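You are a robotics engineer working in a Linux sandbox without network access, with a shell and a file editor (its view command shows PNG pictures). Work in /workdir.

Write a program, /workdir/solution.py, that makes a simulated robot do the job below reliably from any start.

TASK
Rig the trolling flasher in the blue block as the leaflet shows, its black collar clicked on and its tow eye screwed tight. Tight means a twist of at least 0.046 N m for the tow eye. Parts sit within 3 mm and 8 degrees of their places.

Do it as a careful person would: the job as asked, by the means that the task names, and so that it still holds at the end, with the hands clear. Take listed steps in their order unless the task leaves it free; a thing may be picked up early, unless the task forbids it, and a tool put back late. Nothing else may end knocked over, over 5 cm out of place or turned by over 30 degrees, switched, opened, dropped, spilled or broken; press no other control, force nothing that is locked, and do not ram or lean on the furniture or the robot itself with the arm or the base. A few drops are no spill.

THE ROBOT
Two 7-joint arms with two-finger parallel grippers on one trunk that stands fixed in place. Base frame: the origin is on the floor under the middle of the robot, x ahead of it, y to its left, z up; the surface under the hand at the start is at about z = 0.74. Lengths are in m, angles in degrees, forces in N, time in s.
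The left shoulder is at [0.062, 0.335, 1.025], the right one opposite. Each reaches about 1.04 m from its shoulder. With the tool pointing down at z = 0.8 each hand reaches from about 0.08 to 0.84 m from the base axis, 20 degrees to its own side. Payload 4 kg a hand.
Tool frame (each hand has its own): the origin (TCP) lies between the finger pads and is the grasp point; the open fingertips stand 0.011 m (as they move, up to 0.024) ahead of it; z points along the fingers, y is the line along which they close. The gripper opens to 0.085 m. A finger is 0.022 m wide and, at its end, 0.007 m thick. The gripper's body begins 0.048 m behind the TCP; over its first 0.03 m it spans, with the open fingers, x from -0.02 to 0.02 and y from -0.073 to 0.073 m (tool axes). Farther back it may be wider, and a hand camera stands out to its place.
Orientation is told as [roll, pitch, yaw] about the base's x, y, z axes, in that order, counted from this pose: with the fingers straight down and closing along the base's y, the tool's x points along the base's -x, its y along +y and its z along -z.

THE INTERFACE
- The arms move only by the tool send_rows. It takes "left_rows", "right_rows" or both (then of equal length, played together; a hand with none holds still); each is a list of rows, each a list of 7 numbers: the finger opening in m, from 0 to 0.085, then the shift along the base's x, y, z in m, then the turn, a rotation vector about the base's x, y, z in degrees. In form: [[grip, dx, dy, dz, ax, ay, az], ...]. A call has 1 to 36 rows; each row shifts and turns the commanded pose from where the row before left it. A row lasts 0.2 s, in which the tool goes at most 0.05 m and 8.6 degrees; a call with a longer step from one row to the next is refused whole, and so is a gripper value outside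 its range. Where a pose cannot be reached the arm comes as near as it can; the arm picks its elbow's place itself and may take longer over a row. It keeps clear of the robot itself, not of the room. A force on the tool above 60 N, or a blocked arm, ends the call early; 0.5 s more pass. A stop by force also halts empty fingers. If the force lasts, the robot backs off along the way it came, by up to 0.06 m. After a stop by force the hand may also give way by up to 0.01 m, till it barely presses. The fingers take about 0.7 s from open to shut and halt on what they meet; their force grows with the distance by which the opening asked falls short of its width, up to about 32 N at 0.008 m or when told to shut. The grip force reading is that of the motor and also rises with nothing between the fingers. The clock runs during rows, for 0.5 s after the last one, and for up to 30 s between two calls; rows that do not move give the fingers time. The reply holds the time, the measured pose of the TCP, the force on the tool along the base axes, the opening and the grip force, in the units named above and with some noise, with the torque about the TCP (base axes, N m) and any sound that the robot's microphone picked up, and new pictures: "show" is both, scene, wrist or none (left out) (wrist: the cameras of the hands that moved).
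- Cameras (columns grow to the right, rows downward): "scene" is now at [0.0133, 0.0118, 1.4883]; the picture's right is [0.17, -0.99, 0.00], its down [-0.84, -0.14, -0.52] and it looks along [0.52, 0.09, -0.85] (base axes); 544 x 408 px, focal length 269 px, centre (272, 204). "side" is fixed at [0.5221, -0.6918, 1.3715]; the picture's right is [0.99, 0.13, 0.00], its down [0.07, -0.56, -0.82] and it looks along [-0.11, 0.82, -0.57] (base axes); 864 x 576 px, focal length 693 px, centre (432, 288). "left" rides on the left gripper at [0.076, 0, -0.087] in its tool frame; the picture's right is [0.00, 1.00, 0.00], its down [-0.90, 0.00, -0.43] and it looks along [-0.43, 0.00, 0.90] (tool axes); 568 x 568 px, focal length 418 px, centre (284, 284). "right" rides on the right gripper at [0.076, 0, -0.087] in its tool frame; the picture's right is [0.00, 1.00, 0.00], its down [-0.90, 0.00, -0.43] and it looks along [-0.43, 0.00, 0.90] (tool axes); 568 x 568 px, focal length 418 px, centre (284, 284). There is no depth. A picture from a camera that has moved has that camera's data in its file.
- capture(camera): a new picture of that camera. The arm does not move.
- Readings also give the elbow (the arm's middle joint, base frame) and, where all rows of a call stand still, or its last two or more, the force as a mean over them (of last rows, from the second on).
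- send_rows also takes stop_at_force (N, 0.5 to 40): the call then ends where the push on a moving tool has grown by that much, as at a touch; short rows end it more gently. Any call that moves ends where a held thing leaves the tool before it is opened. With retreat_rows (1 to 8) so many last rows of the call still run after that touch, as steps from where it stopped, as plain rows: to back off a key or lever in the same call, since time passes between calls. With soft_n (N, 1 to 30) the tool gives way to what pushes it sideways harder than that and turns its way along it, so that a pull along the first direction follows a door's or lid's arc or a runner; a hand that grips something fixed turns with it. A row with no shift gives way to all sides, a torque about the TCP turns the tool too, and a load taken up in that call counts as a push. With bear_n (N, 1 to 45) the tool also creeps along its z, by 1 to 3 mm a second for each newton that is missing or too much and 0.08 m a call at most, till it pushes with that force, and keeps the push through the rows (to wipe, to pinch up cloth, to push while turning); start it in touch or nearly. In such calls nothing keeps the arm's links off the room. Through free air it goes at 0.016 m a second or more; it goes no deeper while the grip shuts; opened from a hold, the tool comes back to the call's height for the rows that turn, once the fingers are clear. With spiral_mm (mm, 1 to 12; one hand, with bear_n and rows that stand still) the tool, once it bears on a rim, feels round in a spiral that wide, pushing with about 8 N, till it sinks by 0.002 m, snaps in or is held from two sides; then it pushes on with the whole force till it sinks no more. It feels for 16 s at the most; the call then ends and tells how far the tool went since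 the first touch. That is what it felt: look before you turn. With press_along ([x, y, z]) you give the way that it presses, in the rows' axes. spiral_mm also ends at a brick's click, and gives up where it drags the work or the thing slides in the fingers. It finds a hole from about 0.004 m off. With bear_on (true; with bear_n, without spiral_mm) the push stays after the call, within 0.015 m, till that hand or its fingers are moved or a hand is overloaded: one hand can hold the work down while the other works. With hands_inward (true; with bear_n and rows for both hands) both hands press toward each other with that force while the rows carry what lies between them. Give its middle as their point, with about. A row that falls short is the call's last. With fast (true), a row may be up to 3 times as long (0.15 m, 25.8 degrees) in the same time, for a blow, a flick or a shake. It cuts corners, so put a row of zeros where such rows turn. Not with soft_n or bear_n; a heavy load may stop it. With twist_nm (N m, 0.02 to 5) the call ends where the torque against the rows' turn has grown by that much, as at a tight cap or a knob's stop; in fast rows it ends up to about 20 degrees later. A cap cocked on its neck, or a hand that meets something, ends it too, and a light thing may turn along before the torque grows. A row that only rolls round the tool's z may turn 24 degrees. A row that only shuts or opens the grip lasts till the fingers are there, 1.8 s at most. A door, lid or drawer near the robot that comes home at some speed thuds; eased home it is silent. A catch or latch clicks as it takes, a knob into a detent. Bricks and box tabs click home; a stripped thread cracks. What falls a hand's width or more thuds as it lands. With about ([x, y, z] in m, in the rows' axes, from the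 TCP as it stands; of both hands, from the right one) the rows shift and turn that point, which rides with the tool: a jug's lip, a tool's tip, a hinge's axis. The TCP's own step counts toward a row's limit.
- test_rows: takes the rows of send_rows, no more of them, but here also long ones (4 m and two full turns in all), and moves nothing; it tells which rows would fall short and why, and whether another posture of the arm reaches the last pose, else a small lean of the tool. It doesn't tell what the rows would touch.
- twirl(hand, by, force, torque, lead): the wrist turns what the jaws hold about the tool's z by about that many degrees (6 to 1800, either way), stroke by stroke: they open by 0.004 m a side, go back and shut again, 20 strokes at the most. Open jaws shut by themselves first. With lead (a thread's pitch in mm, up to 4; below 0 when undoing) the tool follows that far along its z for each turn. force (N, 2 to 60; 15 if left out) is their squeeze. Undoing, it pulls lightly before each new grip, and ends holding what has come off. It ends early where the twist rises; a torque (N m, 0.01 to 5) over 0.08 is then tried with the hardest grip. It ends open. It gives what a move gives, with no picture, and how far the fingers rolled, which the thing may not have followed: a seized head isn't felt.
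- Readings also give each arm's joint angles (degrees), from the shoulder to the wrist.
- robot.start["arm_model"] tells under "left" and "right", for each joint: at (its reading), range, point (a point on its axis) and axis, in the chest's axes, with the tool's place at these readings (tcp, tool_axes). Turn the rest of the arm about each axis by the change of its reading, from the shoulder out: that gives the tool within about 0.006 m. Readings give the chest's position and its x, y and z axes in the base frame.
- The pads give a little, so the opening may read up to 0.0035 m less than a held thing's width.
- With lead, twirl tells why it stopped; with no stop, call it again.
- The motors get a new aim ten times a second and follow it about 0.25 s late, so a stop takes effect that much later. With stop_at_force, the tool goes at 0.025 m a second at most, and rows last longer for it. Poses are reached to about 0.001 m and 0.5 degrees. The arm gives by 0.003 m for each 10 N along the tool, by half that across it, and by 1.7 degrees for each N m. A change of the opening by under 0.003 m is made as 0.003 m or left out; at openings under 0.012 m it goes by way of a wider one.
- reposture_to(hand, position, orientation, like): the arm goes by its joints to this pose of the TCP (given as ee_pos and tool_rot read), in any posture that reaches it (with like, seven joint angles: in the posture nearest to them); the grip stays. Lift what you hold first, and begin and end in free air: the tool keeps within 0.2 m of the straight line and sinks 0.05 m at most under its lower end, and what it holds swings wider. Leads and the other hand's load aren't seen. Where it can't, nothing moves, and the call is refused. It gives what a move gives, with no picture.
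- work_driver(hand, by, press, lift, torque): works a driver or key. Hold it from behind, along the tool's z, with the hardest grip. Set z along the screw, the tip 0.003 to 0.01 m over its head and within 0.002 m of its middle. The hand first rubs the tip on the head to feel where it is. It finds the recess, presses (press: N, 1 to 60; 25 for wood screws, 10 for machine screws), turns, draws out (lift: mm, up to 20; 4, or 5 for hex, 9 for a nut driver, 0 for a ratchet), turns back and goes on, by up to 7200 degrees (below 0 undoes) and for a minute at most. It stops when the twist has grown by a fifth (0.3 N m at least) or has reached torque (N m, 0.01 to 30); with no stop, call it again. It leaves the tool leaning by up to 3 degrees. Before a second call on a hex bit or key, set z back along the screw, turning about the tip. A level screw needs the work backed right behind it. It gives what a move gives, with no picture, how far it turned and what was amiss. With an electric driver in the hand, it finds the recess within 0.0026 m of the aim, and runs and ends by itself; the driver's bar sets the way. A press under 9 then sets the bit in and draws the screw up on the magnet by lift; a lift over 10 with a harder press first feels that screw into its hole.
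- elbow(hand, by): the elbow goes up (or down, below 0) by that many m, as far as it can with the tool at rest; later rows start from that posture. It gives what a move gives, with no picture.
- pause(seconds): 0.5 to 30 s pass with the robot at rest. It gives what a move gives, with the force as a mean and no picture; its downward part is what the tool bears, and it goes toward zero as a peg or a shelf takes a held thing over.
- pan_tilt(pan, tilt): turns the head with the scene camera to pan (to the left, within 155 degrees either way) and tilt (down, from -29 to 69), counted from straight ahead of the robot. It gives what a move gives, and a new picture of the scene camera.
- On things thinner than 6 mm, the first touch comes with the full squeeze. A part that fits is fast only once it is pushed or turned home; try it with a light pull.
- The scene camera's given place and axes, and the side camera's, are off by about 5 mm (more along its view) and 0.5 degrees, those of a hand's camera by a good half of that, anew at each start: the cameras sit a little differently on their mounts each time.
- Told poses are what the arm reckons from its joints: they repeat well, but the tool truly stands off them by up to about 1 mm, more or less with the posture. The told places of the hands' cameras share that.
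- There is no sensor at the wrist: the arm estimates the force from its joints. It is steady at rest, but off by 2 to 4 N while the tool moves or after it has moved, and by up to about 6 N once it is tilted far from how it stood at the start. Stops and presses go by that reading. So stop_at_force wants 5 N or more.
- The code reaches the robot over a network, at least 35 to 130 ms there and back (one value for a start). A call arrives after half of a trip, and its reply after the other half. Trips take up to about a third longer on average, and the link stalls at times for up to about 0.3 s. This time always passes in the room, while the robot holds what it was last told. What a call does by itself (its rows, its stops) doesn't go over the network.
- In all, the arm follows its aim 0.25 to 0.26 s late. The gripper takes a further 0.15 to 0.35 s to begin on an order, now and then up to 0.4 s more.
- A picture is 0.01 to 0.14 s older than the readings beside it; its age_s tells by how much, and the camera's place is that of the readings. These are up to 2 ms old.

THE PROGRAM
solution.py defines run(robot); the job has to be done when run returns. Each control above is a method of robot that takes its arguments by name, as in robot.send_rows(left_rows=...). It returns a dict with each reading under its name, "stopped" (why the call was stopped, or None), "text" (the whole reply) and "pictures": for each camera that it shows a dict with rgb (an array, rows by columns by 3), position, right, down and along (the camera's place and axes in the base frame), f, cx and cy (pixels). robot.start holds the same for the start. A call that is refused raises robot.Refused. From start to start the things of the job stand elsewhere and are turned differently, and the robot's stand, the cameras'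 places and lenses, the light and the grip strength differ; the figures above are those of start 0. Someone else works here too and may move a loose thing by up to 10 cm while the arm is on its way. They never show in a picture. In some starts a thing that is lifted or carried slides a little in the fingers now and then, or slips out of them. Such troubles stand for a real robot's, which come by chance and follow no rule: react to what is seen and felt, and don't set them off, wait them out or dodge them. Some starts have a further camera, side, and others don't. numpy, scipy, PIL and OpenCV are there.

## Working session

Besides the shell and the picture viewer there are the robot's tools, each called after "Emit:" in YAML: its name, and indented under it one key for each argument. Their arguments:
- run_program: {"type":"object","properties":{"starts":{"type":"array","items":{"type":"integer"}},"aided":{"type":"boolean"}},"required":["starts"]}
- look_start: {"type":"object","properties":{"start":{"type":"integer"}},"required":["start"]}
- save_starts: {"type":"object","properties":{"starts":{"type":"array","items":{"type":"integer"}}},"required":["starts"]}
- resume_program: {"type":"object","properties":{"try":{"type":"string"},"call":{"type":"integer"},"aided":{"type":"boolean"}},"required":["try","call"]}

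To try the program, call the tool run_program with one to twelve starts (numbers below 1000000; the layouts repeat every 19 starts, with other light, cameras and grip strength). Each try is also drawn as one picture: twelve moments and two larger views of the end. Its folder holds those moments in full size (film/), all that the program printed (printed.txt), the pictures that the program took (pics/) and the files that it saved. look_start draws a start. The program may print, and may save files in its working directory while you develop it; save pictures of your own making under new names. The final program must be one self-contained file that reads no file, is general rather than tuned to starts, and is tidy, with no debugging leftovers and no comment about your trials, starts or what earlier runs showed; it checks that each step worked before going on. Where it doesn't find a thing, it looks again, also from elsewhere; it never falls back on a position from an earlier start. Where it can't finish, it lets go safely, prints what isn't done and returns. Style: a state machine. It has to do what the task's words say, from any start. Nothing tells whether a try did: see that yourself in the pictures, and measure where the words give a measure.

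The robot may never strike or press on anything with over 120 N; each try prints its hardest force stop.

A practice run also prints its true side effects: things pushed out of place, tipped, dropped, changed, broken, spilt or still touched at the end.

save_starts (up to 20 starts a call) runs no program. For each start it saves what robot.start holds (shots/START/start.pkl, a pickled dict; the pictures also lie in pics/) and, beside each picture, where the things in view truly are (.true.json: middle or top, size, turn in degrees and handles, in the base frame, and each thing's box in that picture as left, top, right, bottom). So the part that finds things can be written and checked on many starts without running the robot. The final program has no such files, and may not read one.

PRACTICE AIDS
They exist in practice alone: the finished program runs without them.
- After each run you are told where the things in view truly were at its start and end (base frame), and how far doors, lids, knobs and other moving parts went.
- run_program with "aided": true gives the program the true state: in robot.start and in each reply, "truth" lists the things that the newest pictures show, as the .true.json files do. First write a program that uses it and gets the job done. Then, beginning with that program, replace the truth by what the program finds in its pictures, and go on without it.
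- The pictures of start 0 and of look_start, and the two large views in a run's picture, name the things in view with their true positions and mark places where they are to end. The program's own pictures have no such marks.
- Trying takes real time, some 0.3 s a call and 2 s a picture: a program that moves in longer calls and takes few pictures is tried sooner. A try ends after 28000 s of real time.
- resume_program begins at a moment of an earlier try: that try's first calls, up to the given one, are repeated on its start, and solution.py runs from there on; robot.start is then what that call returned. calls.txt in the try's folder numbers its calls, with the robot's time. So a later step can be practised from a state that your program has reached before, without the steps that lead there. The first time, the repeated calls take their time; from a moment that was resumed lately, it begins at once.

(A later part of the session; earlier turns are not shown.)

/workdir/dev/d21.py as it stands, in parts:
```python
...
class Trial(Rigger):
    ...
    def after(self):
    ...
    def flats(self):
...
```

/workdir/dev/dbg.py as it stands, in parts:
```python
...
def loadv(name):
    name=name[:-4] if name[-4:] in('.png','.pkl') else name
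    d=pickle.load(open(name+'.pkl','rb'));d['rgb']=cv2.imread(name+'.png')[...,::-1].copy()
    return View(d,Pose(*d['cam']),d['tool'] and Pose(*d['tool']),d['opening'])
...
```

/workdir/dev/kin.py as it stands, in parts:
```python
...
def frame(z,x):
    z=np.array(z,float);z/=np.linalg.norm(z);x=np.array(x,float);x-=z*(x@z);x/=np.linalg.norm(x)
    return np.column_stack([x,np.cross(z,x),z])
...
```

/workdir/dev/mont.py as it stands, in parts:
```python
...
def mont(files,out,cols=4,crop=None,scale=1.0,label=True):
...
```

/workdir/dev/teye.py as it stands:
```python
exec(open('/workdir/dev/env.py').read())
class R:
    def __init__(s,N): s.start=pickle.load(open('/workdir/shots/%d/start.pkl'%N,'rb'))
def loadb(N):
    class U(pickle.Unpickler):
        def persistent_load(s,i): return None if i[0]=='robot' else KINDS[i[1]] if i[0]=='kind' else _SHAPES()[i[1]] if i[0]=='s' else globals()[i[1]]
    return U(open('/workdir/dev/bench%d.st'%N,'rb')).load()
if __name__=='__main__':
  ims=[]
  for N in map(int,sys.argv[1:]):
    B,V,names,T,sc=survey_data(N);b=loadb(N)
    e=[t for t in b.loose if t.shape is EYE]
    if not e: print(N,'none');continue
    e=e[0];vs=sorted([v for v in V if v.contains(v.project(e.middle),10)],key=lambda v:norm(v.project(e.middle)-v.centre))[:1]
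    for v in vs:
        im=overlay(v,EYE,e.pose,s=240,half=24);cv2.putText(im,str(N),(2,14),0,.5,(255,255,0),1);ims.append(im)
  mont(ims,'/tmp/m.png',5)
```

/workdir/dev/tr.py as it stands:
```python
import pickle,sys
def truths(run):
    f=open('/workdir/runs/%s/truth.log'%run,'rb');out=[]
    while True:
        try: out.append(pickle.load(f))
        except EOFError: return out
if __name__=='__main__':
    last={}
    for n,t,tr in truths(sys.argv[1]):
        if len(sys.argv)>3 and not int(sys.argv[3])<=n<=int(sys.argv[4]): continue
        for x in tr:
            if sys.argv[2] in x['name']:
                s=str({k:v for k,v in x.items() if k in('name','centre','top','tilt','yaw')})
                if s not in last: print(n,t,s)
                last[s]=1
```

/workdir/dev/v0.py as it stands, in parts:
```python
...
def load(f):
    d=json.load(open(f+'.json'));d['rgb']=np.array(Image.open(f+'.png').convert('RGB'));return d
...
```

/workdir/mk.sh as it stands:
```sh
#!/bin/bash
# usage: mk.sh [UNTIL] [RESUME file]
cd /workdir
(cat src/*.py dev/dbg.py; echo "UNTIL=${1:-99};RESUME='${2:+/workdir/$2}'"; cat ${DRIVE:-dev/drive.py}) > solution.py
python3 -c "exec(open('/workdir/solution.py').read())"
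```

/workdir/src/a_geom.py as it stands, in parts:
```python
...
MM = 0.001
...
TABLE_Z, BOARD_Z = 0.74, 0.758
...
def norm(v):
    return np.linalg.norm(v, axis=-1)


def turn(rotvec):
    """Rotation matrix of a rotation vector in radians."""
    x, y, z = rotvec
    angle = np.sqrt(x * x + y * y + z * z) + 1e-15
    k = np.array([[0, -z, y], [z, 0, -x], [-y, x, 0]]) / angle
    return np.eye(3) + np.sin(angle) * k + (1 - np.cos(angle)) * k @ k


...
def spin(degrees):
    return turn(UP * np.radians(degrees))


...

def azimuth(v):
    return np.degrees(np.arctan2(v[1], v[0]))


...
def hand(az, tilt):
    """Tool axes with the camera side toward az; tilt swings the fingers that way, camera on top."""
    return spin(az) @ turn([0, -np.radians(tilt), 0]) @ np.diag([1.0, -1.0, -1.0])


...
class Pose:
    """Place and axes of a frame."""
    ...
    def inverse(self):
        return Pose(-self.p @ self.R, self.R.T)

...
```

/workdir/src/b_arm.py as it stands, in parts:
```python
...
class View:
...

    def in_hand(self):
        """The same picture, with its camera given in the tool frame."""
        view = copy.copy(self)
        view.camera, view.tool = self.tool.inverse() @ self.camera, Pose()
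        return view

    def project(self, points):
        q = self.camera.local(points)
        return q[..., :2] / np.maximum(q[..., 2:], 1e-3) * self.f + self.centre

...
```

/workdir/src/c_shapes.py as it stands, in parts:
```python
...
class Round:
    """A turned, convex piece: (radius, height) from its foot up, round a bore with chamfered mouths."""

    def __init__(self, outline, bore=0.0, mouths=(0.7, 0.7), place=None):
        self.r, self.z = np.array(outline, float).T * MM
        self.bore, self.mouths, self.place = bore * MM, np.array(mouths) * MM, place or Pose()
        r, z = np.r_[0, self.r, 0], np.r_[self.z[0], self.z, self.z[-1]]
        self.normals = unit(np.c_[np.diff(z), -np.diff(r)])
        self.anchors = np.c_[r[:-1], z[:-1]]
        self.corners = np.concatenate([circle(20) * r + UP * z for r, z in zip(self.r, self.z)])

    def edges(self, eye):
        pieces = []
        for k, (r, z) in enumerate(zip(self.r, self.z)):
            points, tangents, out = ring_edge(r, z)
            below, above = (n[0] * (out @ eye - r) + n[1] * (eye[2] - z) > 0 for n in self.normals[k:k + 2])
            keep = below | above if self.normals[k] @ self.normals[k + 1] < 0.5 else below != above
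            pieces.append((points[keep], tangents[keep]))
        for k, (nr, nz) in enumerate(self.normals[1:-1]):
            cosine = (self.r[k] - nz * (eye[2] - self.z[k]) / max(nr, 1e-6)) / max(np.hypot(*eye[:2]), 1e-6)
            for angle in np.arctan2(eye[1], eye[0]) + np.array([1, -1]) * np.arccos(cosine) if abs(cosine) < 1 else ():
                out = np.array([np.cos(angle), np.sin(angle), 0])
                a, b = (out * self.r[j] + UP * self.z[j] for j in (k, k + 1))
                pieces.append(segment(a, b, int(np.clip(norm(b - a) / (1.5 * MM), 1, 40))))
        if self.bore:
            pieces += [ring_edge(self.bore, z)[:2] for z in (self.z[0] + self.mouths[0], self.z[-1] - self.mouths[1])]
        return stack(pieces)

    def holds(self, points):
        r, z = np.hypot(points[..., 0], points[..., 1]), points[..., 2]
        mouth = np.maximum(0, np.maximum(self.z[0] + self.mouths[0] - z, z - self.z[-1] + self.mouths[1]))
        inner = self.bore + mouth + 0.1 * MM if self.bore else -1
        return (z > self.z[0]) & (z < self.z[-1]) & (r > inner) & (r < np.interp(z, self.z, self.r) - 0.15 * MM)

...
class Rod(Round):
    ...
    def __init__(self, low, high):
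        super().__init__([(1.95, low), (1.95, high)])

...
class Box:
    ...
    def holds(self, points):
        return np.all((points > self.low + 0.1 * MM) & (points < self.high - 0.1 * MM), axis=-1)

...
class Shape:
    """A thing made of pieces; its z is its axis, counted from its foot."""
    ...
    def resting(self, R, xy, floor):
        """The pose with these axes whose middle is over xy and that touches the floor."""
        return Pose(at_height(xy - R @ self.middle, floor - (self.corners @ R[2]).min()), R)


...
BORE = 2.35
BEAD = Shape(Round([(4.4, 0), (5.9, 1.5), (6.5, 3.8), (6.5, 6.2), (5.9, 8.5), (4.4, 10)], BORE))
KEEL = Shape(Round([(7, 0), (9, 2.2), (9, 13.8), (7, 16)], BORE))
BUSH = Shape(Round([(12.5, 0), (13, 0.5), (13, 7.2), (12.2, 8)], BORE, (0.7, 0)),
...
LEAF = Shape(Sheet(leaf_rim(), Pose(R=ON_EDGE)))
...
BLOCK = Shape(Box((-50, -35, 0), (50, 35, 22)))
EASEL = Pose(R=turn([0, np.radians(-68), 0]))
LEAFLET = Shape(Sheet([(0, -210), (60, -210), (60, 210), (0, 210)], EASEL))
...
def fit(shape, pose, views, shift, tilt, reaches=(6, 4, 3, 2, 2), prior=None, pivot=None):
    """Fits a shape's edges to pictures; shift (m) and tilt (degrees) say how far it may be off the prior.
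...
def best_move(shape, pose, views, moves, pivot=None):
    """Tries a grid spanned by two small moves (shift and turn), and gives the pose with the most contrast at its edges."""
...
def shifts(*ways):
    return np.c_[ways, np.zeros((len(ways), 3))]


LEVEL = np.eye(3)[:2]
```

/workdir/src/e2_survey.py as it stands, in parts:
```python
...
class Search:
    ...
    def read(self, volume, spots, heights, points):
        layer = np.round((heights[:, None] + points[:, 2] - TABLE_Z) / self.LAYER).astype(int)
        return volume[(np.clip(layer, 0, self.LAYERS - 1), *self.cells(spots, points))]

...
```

```bash
cd /workdir; cat dev/env.py dev/tsurvey.py dev/tclose.py; cat dev/d21.py
```

```text
import sys,glob
sys.path.insert(0,'/workdir/dev')
for _f in sorted(glob.glob('/workdir/src/*.py')): exec(compile(open(_f).read(),_f,'exec'))
exec(open('/workdir/dev/dbg.py').read())
from mont import mont
def section(v,c,half=22,z0=-3,z1=25,s=14,normal=None):
    """picture on the upright plane through c that faces the camera; c=(x,y,zbase)"""
    c=np.array(c,float);d=unit((c-v.camera.p)*[1,1,0]) if normal is None else normal;e=np.cross(d,UP)
    X,Z=np.meshgrid(np.arange(-half*s,half*s+1)/s,np.arange(z1*s,z0*s-1,-1)/s)
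    im=cv2.remap(v.rgb,*v.project(c+X[...,None]*MM*e+Z[...,None]*MM*UP).astype(np.float32).transpose(2,0,1),cv2.INTER_CUBIC)
    im=(255*(im/255.)**0.75).astype(np.uint8).copy()
    for x in range(-half//5*5+5,half+1,5):
        for z in range(0,z1+1,5): cv2.circle(im,(int((x+half)*s),int((z1-z)*s)),1,(0,255,255) if x and z else (255,0,255),-1)
    return im
def plan_view(v,c,half=22,s=10):
    c=np.array(c,float);X,Y=np.meshgrid(np.arange(-half*s,half*s+1)/s,np.arange(half*s,-half*s-1,-1)/s)
    im=cv2.remap(v.rgb,*v.project(c+np.dstack([X,Y,0*X])*MM).astype(np.float32).transpose(2,0,1),cv2.INTER_CUBIC)
    im=(255*(im/255.)**0.75).astype(np.uint8).copy()
    for x in range(-half//5*5+5,half+1,5):
        for z in range(-half//5*5+5,half+1,5): cv2.circle(im,(int((x+half)*s),int((half-z)*s)),1,(0,255,255) if x and z else (255,0,255),-1)
    return im
def overlay(v,shape,pose,half=None,s=3,more=()):
    c=v.project(pose(shape.middle));half=half or int(shape.radius*v.f/v.camera.local(pose(shape.middle))[2]*1.25)+6
    s=s if s>20 else s*2*half;k=s/(2*half)
    M=np.array([[k,0,(half-c[0])*k],[0,k,(half-c[1])*k]]);im=cv2.warpAffine(v.rgb,M,(int(s),int(s)),flags=cv2.INTER_CUBIC)
    for sh,po in ((shape,pose),*more):
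        for u in seen_edges(sh,po,v)[1]: cv2.circle(im,tuple(np.round((M@np.r_[u,1])*16).astype(int)),20,(0,255,255),-1,cv2.LINE_AA,4)
    return im
def survey_data(N):
    d=glob.glob('/workdir/runs/01[78]_start%d'%N)[0];p,R,T,names=pickle.load(open(d+'/survey.pkl','rb'))
    return Pose(p,R),[loadv(d+'/s%d'%i) for i in range(len(names))],names,T,loadv(d+'/scene')
NAMES={'green rig bead':'green bead','red rig bead':'red bead','rotor leaf':'leaf','flasher shaft':'shaft','star collar':'collar'}
def true_things(T):
    out=[];seen=[]
    for t in T:
        k=KINDS[NAMES.get(t['name'],t['name'])];R=spin(t['yaw'])
        if any(n==k.name and norm(np.array(c)-t['centre'])<.005 for n,c in seen): continue
        seen.append((k.name,t['centre']))
        if k.name=='shaft': R=np.array([[0,0,1],[-1,0,0],[0,-1,0.]]).T
        th=Thing(k,Pose(np.array(t['centre'])-R@k.shape.middle,R));th.tilt=t['tilt'];out.append(th)
    S=[t for t in out if t.kind.name=='shaft'][0].middle.copy();S[2]=BOARD_Z
    th=Thing(KINDS['block'],Pose(S+[0.076,-0.014,0],spin(90)));th.tilt=0
    return out+[th],S
exec(open('/workdir/dev/env.py').read())
import time
class R:
    def __init__(s,N): s.start=pickle.load(open('/workdir/shots/%d/start.pkl'%N,'rb'))
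for N in map(int,sys.argv[1:]):
    t0=time.time();B,V,names,T,sc=survey_data(N);TT,S=true_things(T)
    job=Rigger(R(N));job.bench=Bench(B);out=[]
    def note(tag,th,prior,q,views):
        k=th.kind.name;tr=[t for t in TT if t.kind.name==k];e='';out.append(q)
        if tr: t=min(tr,key=lambda t:norm(t.middle-th.middle));e='%s tilt %d'%(np.round((th.middle-t.middle)/MM,1),t.tilt)
        bad=q<.45 or (tr and (norm(th.middle-t.middle)>.0035 or abs(min(lean(th.pose.axis),180-lean(th.pose.axis))-min(t.tilt,180-t.tilt))>8 or k=='shaft' and th.pose.axis[1]>0))
        if bad: print('%-13s q %.2f'%(k,q),np.round(th.middle,3),'lean %.0f yaw %.0f'%(lean(th.pose.axis),th.pose.yaw),e)
    ok=job.find_things(V);b=job.bench
    job.robot=Counted.__new__(Counted);_P(open('/workdir/dev/bench%d.st'%N,'wb')).dump(b)
    fp=''
    if os.environ.get('FP'):
        s=Search(b,V,b.board([0.06,0,0]),np.array([.3,.56]),2*MM);s.explain(*b.bodies());s.explain_room()
        fp=' '.join('%.2f'%s.find(k)[1] for k in list(KINDS.values())[2:])
    print('==',N,ok,round(time.time()-t0),' '.join('%.2f'%q for q in out),'|',fp,flush=True)
"""replays the close looks of a run through find_again"""
exec(open('/workdir/dev/env.py').read())
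import re,time
from tr import truths
class R: pass
run,starts,pat=sys.argv[1],sys.argv[2].split(','),sys.argv[3] if len(sys.argv)>3 else ''
say=lambda *a:None;keep=lambda *a:None
def note(tag,thing,prior,share,views): last[0]=share
last=[0];tot=bad=0;T0=time.time()
for s in starts:
    d='/workdir/runs/%s_start%s'%(run,s);ck=None;TR=truths(d.split('/')[-1]);L=open(d+'/log.txt').read().splitlines();memo={}
    for i,l in enumerate(L):
        if l.startswith('== ck'): ck=int(l.split()[2])
        m=re.match(r'#(\d+) located (.*?) (\[|NOTHING)',l)
        if not m or not re.search(pat,m[2]): continue
        fs=sorted(glob.glob(d+'/v%s?_located*.png'%m[1]))
        job,_=load_state(d+'/ck_%04d.st'%ck,R());part=job.part;views=[loadv(f) for f in fs]
        nxt=[int(x.split()[2]) for x in L[i:] if x.startswith('== ck')][0]
        _T['truth']=[t for n,_,t in TR if n<=nxt][-1]
        part.views=[]
        f=job.find_again(part,views);tot+=1
        tt=truth_of('x',f) if f else 'NONE'
        mm=re.search(r'err \[(.*?)\] tilt (\d+)',tt);flag=f is None
        if mm:
            e=np.array(mm[1].split(),float);tl=float(mm[2]);le=lean(f.pose.axis)
            if f.kind.reversible: tl,le=min(tl,180-tl),min(le,180-le)
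            flag=norm(e[:2])>2.5 or abs(e[2])>3 or abs(tl-le)>8
        if flag or pat: bad+=flag;print(s,m[1],m[2],f and 'lean %.0f yaw %.0f'%(lean(f.pose.axis),f.pose.yaw),'q %.2f'%last[0],tt,'| was',re.search(r'lean \S+ yaw \S+',l)[0] if 'lean' in l else '')
print(tot,bad,'%.1f s each'%((time.time()-T0)/tot))

import builtins
def print(*a,**k):
    if 'file' in k: builtins.print(*a,**k)
    else: say('!!',*a)
def truths(job):
    return [t for t in _T['truth']]
class Trial(Rigger):
    def next_part(self): return self.drops
    def drops(self):
        self.troubles=self.handlings=0
        if not hasattr(self,'todo'):
            rng=np.random.default_rng(int(self.block.pose.p[0]*1e6));L=self.bench.loose
            self.todo=sorted([t for t in L if t.shape is LEAF],key=lambda t:t.middle[1])
            rest=[t for t in L if t.stands and t.shape in(BUSH,CONE,HOOD,CARRIER)];rng.shuffle(rest)
            self.todo+=[t for t in L if t.shape in(TUBE,)]+rest[:2]+[t for t in L if t.shape in(SHAFT,STAR)]
        if not self.todo: return self.after
        self.part=self.todo.pop(0);return self.approach
    def can_rig(self,arm): return True
    def recover(self):
        self.arm.load=None;self.arm.set_grip(.05);self.leave(self.arm);return self.drops
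    def place(self): return self.drop
    def drop(self):
        a=self.arm;rng=np.random.default_rng(int(a.reply['t']*10));h=rng.choice([.04,.08,.15,.22] if self.part.shape not in (LEAF,SHAFT) else [.045,.09])
        for _ in range(30):
            s=rng.uniform(0.1,.8);p=a.aim.p*(1-s)+self.block.pose.p*s
            if self.part.shape is LEAF: p=p+[rng.uniform(-.16,-.04),rng.uniform(-.1,.1),0]
            goal=Pose(at_height(p,self.source.p[2]+h),a.aim.R)
            if self.clear(a,[goal],.02) and self.go(a,goal): break
        where=(a.pose@a.held)(self.part.shape.middle);a.load=None;a.grip=OPEN;a.heard=''
        a.move(a.aim.shifted([*rng.normal(0,.008,2),.03]),step=.008,rest=5)
        say('DROP',self.part.kind.name,h,where);self.bench.loose.remove(self.part)
        return self.drops
    def after(self):
        V=self.sweep(0);T=[]
        for i,v in enumerate(V): keep(v,'s%d'%i)
        for a in self.arms: self.park(a)
        from_log=[];f=open('truth.log','rb')
        while True:
            try: from_log.append(pickle.load(f))
            except EOFError: break
        for _,_,tr in from_log[-len(V):]: T+=[t for t in tr if not any(t['name']==u['name'] and norm(np.array(t['centre'])-u['centre'])<.002 for u in T)]
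        self.T=T;pickle.dump((T,len(V)),open('after.pkl','wb'))
        for t in T: say('AFTER',t['name'],t['centre'],t['yaw'],t['tilt'])
        self.bench.fixtures+=[Body(Shape(Round([(20,0),(20,35)])),Pose(at_height(t['centre'],BOARD_Z))) for t in T if t['name'] not in('rotor leaf','disc star','flasher shaft')]
        return self.flats
    def flats(self):
        F=[t for t in self.T if t['name']=='rotor leaf' and abs(t['tilt']-90)<2 and .757<t['centre'][2]<.761];a=self.arm=self.arms[0]
        k0=int(a.reply['t'])
        for k,t in enumerate(F):
            kind=(k+k0)%4;c=at_height(t['centre'],BOARD_Z);tilt=(0,40,0,0)[kind];op=(.036,.036,.036,.025)[kind];a.set_grip(op)
            for az in sorted([t['yaw']+(90 if kind<3 else 0),t['yaw']+(-90 if kind<3 else 180)],key=lambda z:abs(wrap(z))):
                pose=pinching(c,hand(az,tilt),np.array([-PAD_HALF*(tilt>0),0,fingertip(op)]))
                if self.clear(a,[pose.shifted(UP*z) for z in (.004,.04)],.002) and self.go(a,pose.shifted(UP*.04),[pose]): break
            else: continue
            keep(a.look(),'flat%d_%d_a'%(kind,k))
            a.settle(pose.shifted(UP*.008));a.slide(-UP*.012,step=.001,stop_at_force=6);log(a,'FLAT %d touch'%kind,pose)
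            if kind<3:
                if kind==2: a.press(12,-UP);a.grip=0;a.press(12,-UP,rest=6)
                else: a.set_grip(0,rest=4)
                log(a,'closed',pose);v=a.look(a.aim.shifted(UP*.03),step=.005);log(a,'lifted',pose)
                a.move(pose.shifted(UP*.006));a.set_grip(op)
            else:
                d=unit((self.bench.board.p-c)*[1,0,0])*.04
                a.move(a.aim.shifted(d),step=.003,bear_n=6);log(a,'slid %s'%d,pose);v=a.look(a.aim.shifted(UP*.03),step=.005)
            keep(v,'flat%d_%d_b'%(kind,k));say('FLATRES',kind,t['centre'],t['yaw'],min([(u['centre'],u['yaw'],u['tilt']) for u in _T['truth'] if u['name']=='rotor leaf'] or [([0,0,0],)],key=lambda u:norm(np.array(u[0])-t['centre'])))
            a.slide(UP*.03)
        return None
def run(robot):
    robot=Counted(robot);job=Trial(robot)
    try: job.run()
    except SystemExit: pass
    except Exception:
        import traceback;say(traceback.format_exc()[-900:])
```

View /workdir/start0/pics/000_side.png

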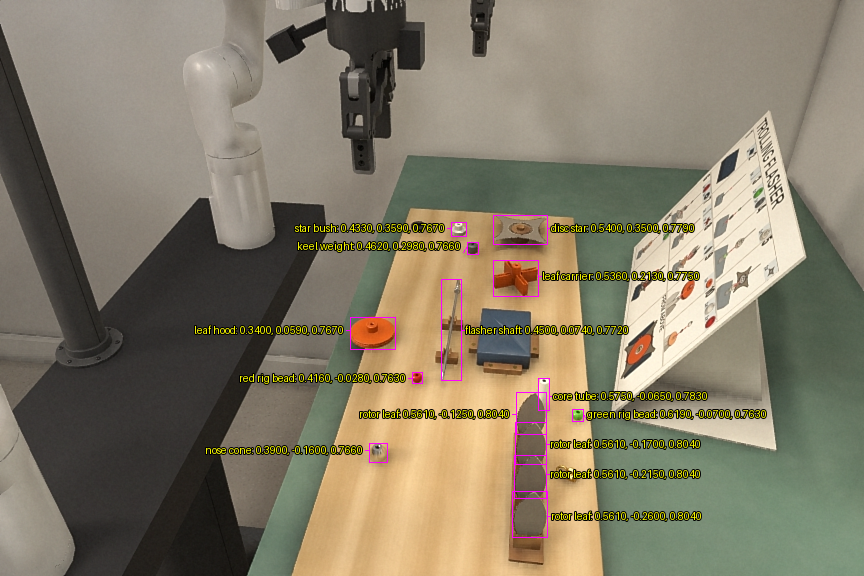

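```bash
cd /workdir; for d in runs/019_* runs/020_* runs/021_*; do echo "$d picks $(grep -c ' shut ' $d/log.txt) $(grep 'slipped' $d/log.txt | sed 's/!! Step//; s/slipped from the fingers.//' | tr '\n' ' ')"; done; cat dev/show.py | head -40; cat dev/kinsim.py
```

```text
runs/019_start19 picks 10  2: the keel weight   9: the core tube  
runs/019_start20 picks 6  5: the disc star  
runs/019_start21 picks 20 
runs/019_start22 picks 17  15: the red bead  
runs/019_start23 picks 27 
runs/019_start24 picks 3 
runs/019_start25 picks 25  2: the keel weight  
runs/019_start26 picks 4 
runs/019_start27 picks 14  3: the green bead   11: the leaf  
runs/019_start28 picks 22  13: the leaf  
runs/019_start29 picks 15 
runs/019_start30 picks 14  5: the disc star  
runs/020_start31 picks 12 
runs/020_start32 picks 13  2: the keel weight   8: the leaf  
runs/020_start33 picks 11 
runs/020_start34 picks 11 
runs/020_start35 picks 9 
runs/020_start36 picks 7 
runs/020_start37 picks 8  7: the tow eye  
runs/020_start38 picks 5 
runs/020_start39 picks 9 
runs/020_start40 picks 9 
runs/020_start41 picks 12 
runs/020_start42 picks 9 
runs/021_start43 picks 9 
runs/021_start44 picks 9 
runs/021_start46 picks 9 
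runs/021_start48 picks 9 
runs/021_start49 picks 9 
runs/021_start51 picks 9 
runs/021_start53 picks 9 
runs/021_start56 picks 9 
"""show.py RUN glob... : overlays of noted fits"""
exec(open('/workdir/dev/env.py').read())
import argparse
a=argparse.ArgumentParser();a.add_argument('run');a.add_argument('pats',nargs='+');a.add_argument('-c',type=int,default=6);a.add_argument('-s',type=int,default=300);a.add_argument('-f',action='store_true');a.add_argument('-z',type=float,default=1)
a.add_argument('-n',type=int,default=99);a=a.parse_args();r,_,st=a.run.partition(':');ds=[d for x in (st.split(',') if st else ['*']) for d in sorted(glob.glob('/workdir/runs/%s_start%s'%(r.zfill(3),x)))]
fs=[f for d in ds for f in sorted({f for p in a.pats for f in glob.glob(d+'/v*%s*.fit'%p)})[:a.n]];ims=[]
for f in fs:
    n,p,R,_=pickle.load(open(f,'rb'));v=loadv(f[:-4]);P=Pose(p,R)
    if '_held_' in f: v=v.in_hand()
    sh=Shape(Rod(150,222.5)) if n=='rod' else KINDS[n].shape
    if a.f:
        im=v.rgb.copy()
        for u in seen_edges(sh,P,v)[1]: cv2.circle(im,tuple(np.round(u*16).astype(int)),10,(0,255,255),-1,cv2.LINE_AA,4)
        im=cv2.resize(im,(a.s,a.s),interpolation=cv2.INTER_AREA)
    else:
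        if n=='rod': sh.middle=UP*.21;sh.radius=.02
        im=overlay(v,sh,P,s=a.s,half=int(a.z*(min(260,sh.radius*v.f/v.camera.local(P(sh.middle))[2]*1.25)+8)))
    cv2.putText(im,f.split('_start')[1].split('/')[0]+' '+os.path.basename(f)[1:-4],(2,12),0,.42,(255,255,0),1,cv2.LINE_AA);ims.append(im)
mont(ims,'/tmp/m.png',a.c)
exec(open('/workdir/dev/kinlib.py').read())
for N in map(int,sys.argv[1:]):
    t0=time.time();r,job=make(N)
    state=job.next_part;LOG.clear();n=0
    while state and n<160:
        try:
            if state==job.next_part and len(job.rig)<18: LOG.append('| '+ORDER[len(job.rig)][:7]+':')
            state=state();n+=1
        except Trouble as e:
            LOG.append('\n  TROUBLE %s in %s %s lean %.0f\n'%(e,state.__name__,job.part.middle.round(3),lean(job.part.pose.axis)))
            if state==job.finish or len(job.rig)==0: break
            job.arm.load=None;job.leave(job.arm);job.part.pose=Pose(job.shaft.pose(UP*job.stack_height()),job.shaft.pose.R);job.part.slot=0;state=job.count_in()
    print(N,'%.0fs hops %d'%(time.time()-t0,r.hops),' '.join(LOG).replace('shut ','').replace('settled ','>'),flush=True)
```

```bash
cd /workdir
for d in runs/021_*; do echo $d; grep -E "AFTER (rotor|disc|flasher|core)" $d/log.txt | sed 's/AFTER //; s/rotor //' | tr '\n' ';'; echo; ls $d | grep -E '^flat.*a.png' | tr '\n' ' '; echo; done; cat dev/mont.py; cat dev/kinlib.py
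```

```text
runs/021_start43
disc star [0.487, 0.228, 0.759] -106.0 0;core tube [0.545, -0.039, 0.763] -84.0 90;leaf [0.413, -0.097, 0.76] -64.0 89;leaf [0.47, -0.104, 0.762] -103.0 85;leaf [0.473, -0.021, 0.759] 68.0 90;leaf [0.467, -0.12, 0.761] 121.0 87;flasher shaft [0.413, 0.063, 0.772] -180.0 90;
flat3_0_a.png 
runs/021_start44
disc star [0.495, 0.258, 0.782] -88.0 24;core tube [0.494, -0.159, 0.763] -44.0 90;leaf [0.453, -0.147, 0.759] -57.0 90;leaf [0.364, -0.001, 0.759] -151.0 90;leaf [0.384, -0.228, 0.759] -109.0 90;leaf [0.454, -0.33, 0.759] -68.0 90;flasher shaft [0.454, -0.049, 0.784] -1.0 90;
flat0_1_a.png flat1_2_a.png flat2_3_a.png 
runs/021_start46
disc star [0.396, 0.075, 0.769] -81.0 10;core tube [0.491, -0.169, 0.763] 39.0 90;leaf [0.293, -0.159, 0.759] -88.0 90;leaf [0.333, -0.282, 0.759] 19.0 90;leaf [0.426, -0.193, 0.759] -68.0 90;leaf [0.395, -0.173, 0.759] 77.0 90;flasher shaft [0.373, -0.096, 0.762] 176.0 91;
flat0_2_a.png flat3_1_a.png 
runs/021_start48
disc star [0.541, 0.262, 0.759] -89.0 0;core tube [0.576, -0.025, 0.763] -143.0 90;leaf [0.424, -0.059, 0.773] 5.0 84;leaf [0.482, -0.016, 0.759] -109.0 90;leaf [0.447, -0.079, 0.759] -99.0 90;leaf [0.514, -0.228, 0.759] -135.0 90;flasher shaft [0.487, 0.038, 0.769] 1.0 90;
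flat0_1_a.png flat3_0_a.png 
runs/021_start49
disc star [0.534, 0.042, 0.759] -90.0 0;core tube [0.571, -0.185, 0.783] -32.0 0;leaf [0.467, -0.254, 0.759] 68.0 90;leaf [0.47, -0.325, 0.759] 93.0 90;leaf [0.526, -0.295, 0.773] -1.0 84;leaf [0.494, -0.175, 0.759] -115.0 90;flasher shaft [0.47, -0.096, 0.762] 0.0 91;
flat3_2_a.png 
runs/021_start51
disc star [0.438, 0.202, 0.759] -90.0 0;core tube [0.489, -0.102, 0.763] -89.0 90;leaf [0.304, -0.04, 0.759] -83.0 90;leaf [0.307, -0.123, 0.759] -85.0 90;leaf [0.429, -0.108, 0.773] -179.0 96;leaf [0.402, -0.155, 0.759] -78.0 90;flasher shaft [0.373, -0.055, 0.762] 1.0 91;
flat0_1_a.png flat3_0_a.png 
runs/021_start53
disc star [0.584, 0.074, 0.759] -95.0 0;core tube [0.663, -0.197, 0.763] 95.0 90;leaf [0.457, -0.118, 0.76] 85.0 88;leaf [0.511, -0.23, 0.759] -30.0 90;leaf [0.472, -0.119, 0.759] -25.0 90;leaf [0.606, -0.228, 0.759] -129.0 90;flasher shaft [0.554, -0.109, 0.784] -1.0 90;
flat1_2_a.png flat3_0_a.png 
runs/021_start56
disc star [0.493, 0.299, 0.759] -79.0 0;core tube [0.516, -0.037, 0.783] -87.0 0;leaf [0.356, 0.083, 0.759] 31.0 90;leaf [0.36, 0.032, 0.773] -180.0 96;leaf [0.325, 0.014, 0.759] -80.0 90;leaf [0.438, -0.077, 0.759] -77.0 90;flasher shaft [0.435, 0.038, 0.772] -173.0 87;
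flat1_1_a.png 
import sys
from PIL import Image, ImageDraw
def mont(files,out,cols=4,crop=None,scale=1.0,label=True):
    ims=[]
    for f in files:
        im=Image.open(f).convert('RGB') if isinstance(f,str) else (Image.fromarray(f) if not isinstance(f,Image.Image) else f)
        if crop: im=im.crop(crop)
        if scale!=1: im=im.resize((int(im.width*scale),int(im.height*scale)),Image.LANCZOS)
        if label and isinstance(f,str): ImageDraw.Draw(im).text((3,3),f.split('/')[-1][:-4],fill=(255,255,0))
        ims.append(im)
    w=max(i.width for i in ims);h=max(i.height for i in ims);cols=min(cols,len(ims))
    W=Image.new('RGB',(w*cols,h*((len(ims)+cols-1)//cols)))
    for i,im in enumerate(ims): W.paste(im,((i%cols)*w,(i//cols)*h))
    W.save(out)
if __name__=='__main__':
    import argparse
    a=argparse.ArgumentParser();a.add_argument('files',nargs='+');a.add_argument('-o',default='/tmp/m.png');a.add_argument('-c',type=int,default=4);a.add_argument('--crop');a.add_argument('-s',type=float,default=1)
    a=a.parse_args();mont(a.files,a.o,a.c,tuple(map(int,a.crop.split(','))) if a.crop else None,a.s)
"""offline kinematic test of the planner: kinsim.py layouts..."""
exec(open('/workdir/dev/teye.py').read().split("if __name__")[0])
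import time
class Sim:
    class Refused(Exception): pass
    def __init__(s,N):
        s.start=pickle.load(open('/workdir/shots/%d/start.pkl'%N,'rb'));s.ch={n:Chain(s.start,n) for n in('left','right')}
        s.q={n:PARKED.copy() for n in s.ch};s.p={n:s.ch[n].forward(s.q[n])[0] for n in s.ch};s.o={n:.085 for n in s.ch};s.hops=0
        s.start={**s.start,**s.reply()}
    def reply(s):
        r=dict(stopped=None,text='heard: snap',t=0)
        for n in s.ch:
            r[n+'_ee_pos']=s.p[n].p;r[n+'_tool_rot']=Rotation.from_matrix(s.p[n].R@FINGERS_DOWN).as_euler('xyz',degrees=True)
            r[n+'_opening']=s.o[n];r[n+'_force']=[0,0,0];r[n+'_joint angles']=s.q[n]
        return r
    def send_rows(s,**kw):
        for n in s.ch:
            for row in kw.get(n+'_rows',[]):
                g=s.p[n].nudged(np.r_[row[1:4],np.radians(row[4:])])
                for p in spread([s.p[n],g])[1:]:
                    q=s.ch[n].solve(s.q[n],p,12)
                    if q is None or np.any(abs(q)>s.ch[n].limits[:,1]): raise Trouble('row fails %s %s %s'%(n,s.q[n].round(),p.p))
                    s.q[n]=q
                s.p[n]=g;s.o[n]=row[0] if row[0]>0 else s.job.grasp.width
        return s.reply()
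    def twirl(s,**kw): return {**s.reply(),'stopped':'torque asked for'}
    def reposture_to(s,hand,position,orientation,like):
        p=Pose(position,Rotation.from_euler('xyz',orientation,degrees=True).as_matrix()@FINGERS_DOWN)
        q=s.ch[hand].solve(np.array(like),p,20);s.hops+=1
        z=min(s.ch[hand].forward(e)[0].p[2] for e in np.linspace(s.q[hand],q,9))
        if z<min(p.p[2],s.p[hand].p[2])-.05: print('   !! sinks');raise s.Refused()
        s.q[hand]=q;s.p[hand]=p;return s.reply()
class V:
    def in_hand(s): return s
def _look(self,*poses,**kw): self.move(*poses,rest=1,**kw);return V()
Arm.look=_look
fit=lambda shape,pose,*a,**k:(pose,1.0)
best_move=lambda shape,pose,*a,**k:pose
Rigger.find_again=lambda self,thing,views:thing
_low=Rigger.lower
def _lower(self,distance,down=-UP,**k):
    st=sys._getframe(1).f_code.co_name
    if st=='lower_on_shaft' and sys._getframe(2).f_code.co_name=='start_eye': distance-=.006
    elif st in('set_down','stand_shaft','slot_leaf') or k.get('force')==6: distance-=.004
    return _low(self,distance,down,**k)
Rigger.lower=_lower
note=lambda *a:None
LOG=[]
def log(a,tag='',tgt=None):
    if tag in('shut','settled','in','set down') or tag.startswith('turned'):
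        az,t=hand_angles(a.pose.R);LOG.append('%s %s(%d,%d)'%(tag,a.name[0],az,t))
def make(N):
    r=Sim(N);job=r.job=Rigger(r);job.bench=loadb(N);[setattr(t,'measured',False) for t in job.bench.loose];job.block=[t for t in job.bench.fixtures if t.shape is BLOCK][0]
    return r,job
```

```bash
cd /workdir; cat > /tmp/t1.py <<'E'
exec(open('/workdir/dev/env.py').read())
ims=[]
def leafmap(v,pose,s=4):
    X,Z=np.meshgrid(np.arange(-20*s,20*s+1)/s,np.arange(85*s,-5*s-1,-1)/s)
    return cv2.remap(v.rgb,*v.project(pose(np.dstack([X,0*X,Z])*MM)).astype(np.float32).transpose(2,0,1),cv2.INTER_CUBIC)
out=[]
for f in sorted(glob.glob('runs/021_*/flat*_a.png')):
    v=loadv(f);T,_=pickle.load(open(os.path.dirname(f)+'/after.pkl','rb'))
    L=[t for t in T if t['name']=='rotor leaf'];t=min(L,key=lambda t:norm((np.array(t['centre'])-v.tool.p)[:2]))
    R=spin(t['yaw'])@turn([np.pi/2,0,0]);P=LEAF.resting(R,np.array(t['centre']),BOARD_Z+.0006)
    P,sh=fit(LEAF,best_move(LEAF,P,[v],shifts(*LEVEL*.004)),[v],[.002,.002,.0002],[.1,.1,4])
    im=leafmap(v,P).copy();cv2.putText(im,f[14:16]+' %.2f'%sh,(2,12),0,.42,(255,255,0),1);ims.append(im);out.append((f,P.p,P.R))
pickle.dump(out,open('/tmp/flats.pkl','wb'))
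mont(ims,'/tmp/m.png',8)
E
python3 /tmp/t1.py
```

```text
(no output)
```

View /tmp/m.png

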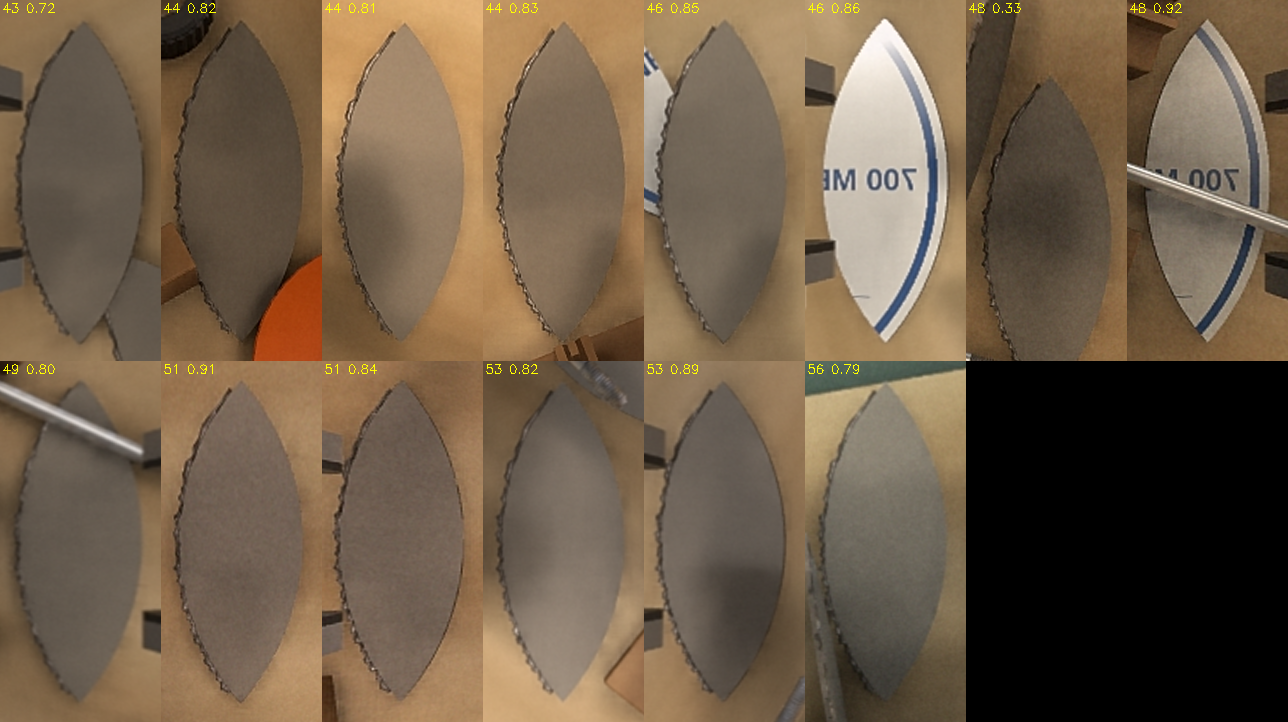

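```bash
cd /workdir; cp -r src /tmp/src_before; git init -q 2>/dev/null; git add src dev/*.py mk.sh >/dev/null 2>&1; git commit -qm base >/dev/null 2>&1
python3 - <<'E'
import re
def sub(f,a,b,n=1):
    s=open(f).read();assert s.count(a)>=1,(f,a);open(f,'w').write(s.replace(a,b) if n==0 else s.replace(a,b,n))
f='src/c_shapes.py'
sub(f,'''    def __init__(self, outline, bore=0.0, mouths=(0.7, 0.7), place=None):
        self.r, self.z = np.array(outline, float).T * MM
''','''    def __init__(self, outline, bore=0.0, mouths=(0.7, 0.7), place=None, crease=60):
        self.r, self.z = np.array(outline, float).T * MM
        self.crease = np.cos(np.radians(crease))
''')
sub(f,"self.normals[k] @ self.normals[k + 1] < 0.5 else","self.normals[k] @ self.normals[k + 1] < self.crease else")
sub(f,"KEEL = Shape(Round([(7, 0), (9, 2.2), (9, 13.8), (7, 16)], BORE))","KEEL = Shape(Round([(7, 0), (9, 2.2), (9, 13.8), (7, 16)], BORE), face=Shape(Round([(9, 13.8), (7, 16)], BORE, crease=40)))")
f='src/a_geom.py'
sub(f,'''def azimuth(v):''','''def pitch(degrees):
    return turn([0, np.radians(degrees), 0])


def azimuth(v):''')
sub(f,"spin(az) @ turn([0, -np.radians(tilt), 0]) @","spin(az) @ pitch(-tilt) @")
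sub('src/c_shapes.py',"turn([0, np.radians(-68), 0])","pitch(-68)")
f='src/b_arm.py'
sub(f,'''    def in_hand(self):
        """The same picture, with its camera given in the tool frame."""
        view = copy.copy(self)
        view.camera, view.tool = self.tool.inverse() @ self.camera, Pose()
        return view
''','''    def in_hand(self, held=Pose()):
        """The same picture, with its camera given in the frame of the tool or of what it holds."""
        view = copy.copy(self)
        view.camera, view.tool = (self.tool @ held).inverse() @ self.camera, held.inverse()
        return view
''')
E
grep -h -E "located (leaf \[|disc star|shaft)" runs/019_*/log.txt runs/020_*/log.txt runs/021_*/log.txt | sed -E 's/.*located ([a-z ]+) \[.*share ([0-9.]+).*/\1 \2/' | sort | awk '{k=$1; a[k]=a[k]" "substr($NF,2,3)} END{for(k in a) print k, a[k]}'
```

```text
shaft  .62 .62 .62 .63 .63 .64 .64 .66 .66 .67 .67 .67 .67 .68 .68 .68 .68 .69 .69 .69 .69 .70 .70 .70 .70 .70 .71 .71 .71 .71 .72 .72 .72 .73 .73 .74
leaf  .26 .35 .37 .38 .39 .47 .50 .54 .55 .61 .64 .65 .65 .65 .66 .66 .67 .67 .67 .68 .68 .68 .68 .68 .69 .69 .69 .69 .69 .69 .69 .70 .70 .71 .71 .71 .71 .71 .71 .71 .72 .72 .72 .72 .72 .72 .72 .72 .73 .73 .73 .73 .73 .73 .73 .73 .73 .73 .74 .74 .74 .74 .74 .74 .74 .74 .74 .75 .75 .75 .75 .75 .76 .76 .76 .76 .76 .76 .77 .77 .78
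disc  .24 .25 .25 .27 .27 .45 .64 .65 .66 .66 .66 .66 .66 .67 .67 .67 .67 .67 .67 .68 .68 .68 .68 .69 .70 .70 .70 .71 .72 .72 .73 .73 .73 .74 .75 .76 .76 .77 .79
```

```bash
cd /workdir; grep -E "located (leaf \[|disc star)" runs/019_*/log.txt runs/020_*/log.txt runs/021_*/log.txt | grep -E "share 0\.[2345]" | cut -c1-210 | sed 's/runs.//; s/.log.txt//'
```

```text
019_start20:#082 located disc star [0.3927 0.3006 0.7753] lean 0.3 yaw 35.6 d [-2.   0.3 -0.1] rot [0.1 0.  0.1] share 0.246 TRUE err [ 2.7  1.6 16.1] tilt 0 yaw -52.0
019_start20:#097 located disc star [0.3918 0.2985 0.7768] lean 0.8 yaw 37.6 d [-5.8  0.9  0.4] rot [-0.  -0.1 -0.3] share 0.252 TRUE err [ 1.8 -0.5 17.6] tilt 0 yaw -52.0
019_start20:#126 located disc star [0.388  0.2965 0.7698] lean 1.5 yaw 38.0 d [-6.4 -2.6 -2.6] rot [-1.1  1.1  1.2] share 0.459 TRUE err [-2.  -2.5 10.6] tilt 0 yaw -52.0
019_start20:#155 located disc star [0.3928 0.3008 0.776 ] lean 0.1 yaw 35.0 d [-2.3  0.5  0.2] rot [ 0.1 -0.  -0.4] share 0.271 TRUE err [ 2.8  1.8 16.8] tilt 0 yaw -52.0
019_start20:#170 located disc star [0.3923 0.2998 0.7757] lean 0.1 yaw 41.2 d [-2.   0.2  0. ] rot [ 0.  -0.1  0.1] share 0.250 TRUE err [ 2.3  0.8 16.5] tilt 0 yaw -52.0
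019_start20:#185 located disc star [0.3913 0.2987 0.776 ] lean 0.8 yaw 37.2 d [-6.   1.8 -0. ] rot [ 0.2 -0.2 -0.9] share 0.273 TRUE err [ 1.3 -0.3 16.8] tilt 0 yaw -52.0
019_start23:#144 located leaf [ 0.4608 -0.4106  0.8341] lean 0.6 yaw 0.6 d [0.5 0.9 0.4] rot [ 0.6 -0.4  6.5] share 0.556 TRUE err [ 0.  -0.4  0.1] tilt 1 yaw 0.0
019_start27:#191 located leaf [ 0.4743 -0.2598  0.8339] lean 0.9 yaw 94.1 d [-2.1  2.4  0.1] rot [-0.7 -0.   1.2] share 0.387 TRUE err [-16.4  -2.1  42.9] tilt 90 yaw -3.0
019_start27:#200 located leaf [ 0.4713 -0.2586  0.8336] lean 3.1 yaw 89.8 d [-4.9 -2.8 -0.3] rot [-0.4 -2.9  1. ] share 0.540 TRUE err [-18.1  -0.8  42.7] tilt 90 yaw -3.0
019_start27:#209 located leaf [ 0.4752 -0.2736  0.834 ] lean 0.6 yaw 87.7 d [-4.4 -2.3  0.1] rot [-0.3  0.6 -1.3] share 0.502 TRUE err [-16.1 -15.8  43. ] tilt 90 yaw -3.0
019_start27:#218 located leaf [ 0.4814 -0.2634  0.8341] lean 0.7 yaw 89.9 d [ 1.3 -1.8  0.2] rot [-0.4  0.7 -0.5] share 0.353 TRUE err [-9.9 -5.6 43.1] tilt 90 yaw -3.0
019_start27:#235 located leaf [ 0.475  -0.2604  0.8336] lean 0.3 yaw 94.8 d [-5.9  2.9 -0.1] rot [-0.2 -0.4  3.5] share 0.395 TRUE err [-15.9  -2.4  42.6] tilt 90 yaw -3.0
019_start27:#244 located leaf [ 0.4825 -0.268   0.8338] lean 1.5 yaw 86.5 d [-2.   1.2 -0.1] rot [ 0.   1.5 -1. ] share 0.370 TRUE err [ -9.3 -10.   42.8] tilt 90 yaw -3.0
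019_start28:#123 located leaf [ 0.6218 -0.3268  0.8345] lean 0.5 yaw 87.3 d [0.4 1.3 0.5] rot [ 0.   0.5 -0.8] share 0.471 TRUE err [ 10.6 -11.8   0.5] tilt 1 yaw 0.0
019_start29:#209 located leaf [0.5065 0.0075 0.8341] lean 0.6 yaw 89.3 d [ 4.7 -2.1 -0.1] rot [ 0.   0.6 -0.5] share 0.266 TRUE err [  6.2 -52.5 -79.9] tilt 2 yaw -178.0
```

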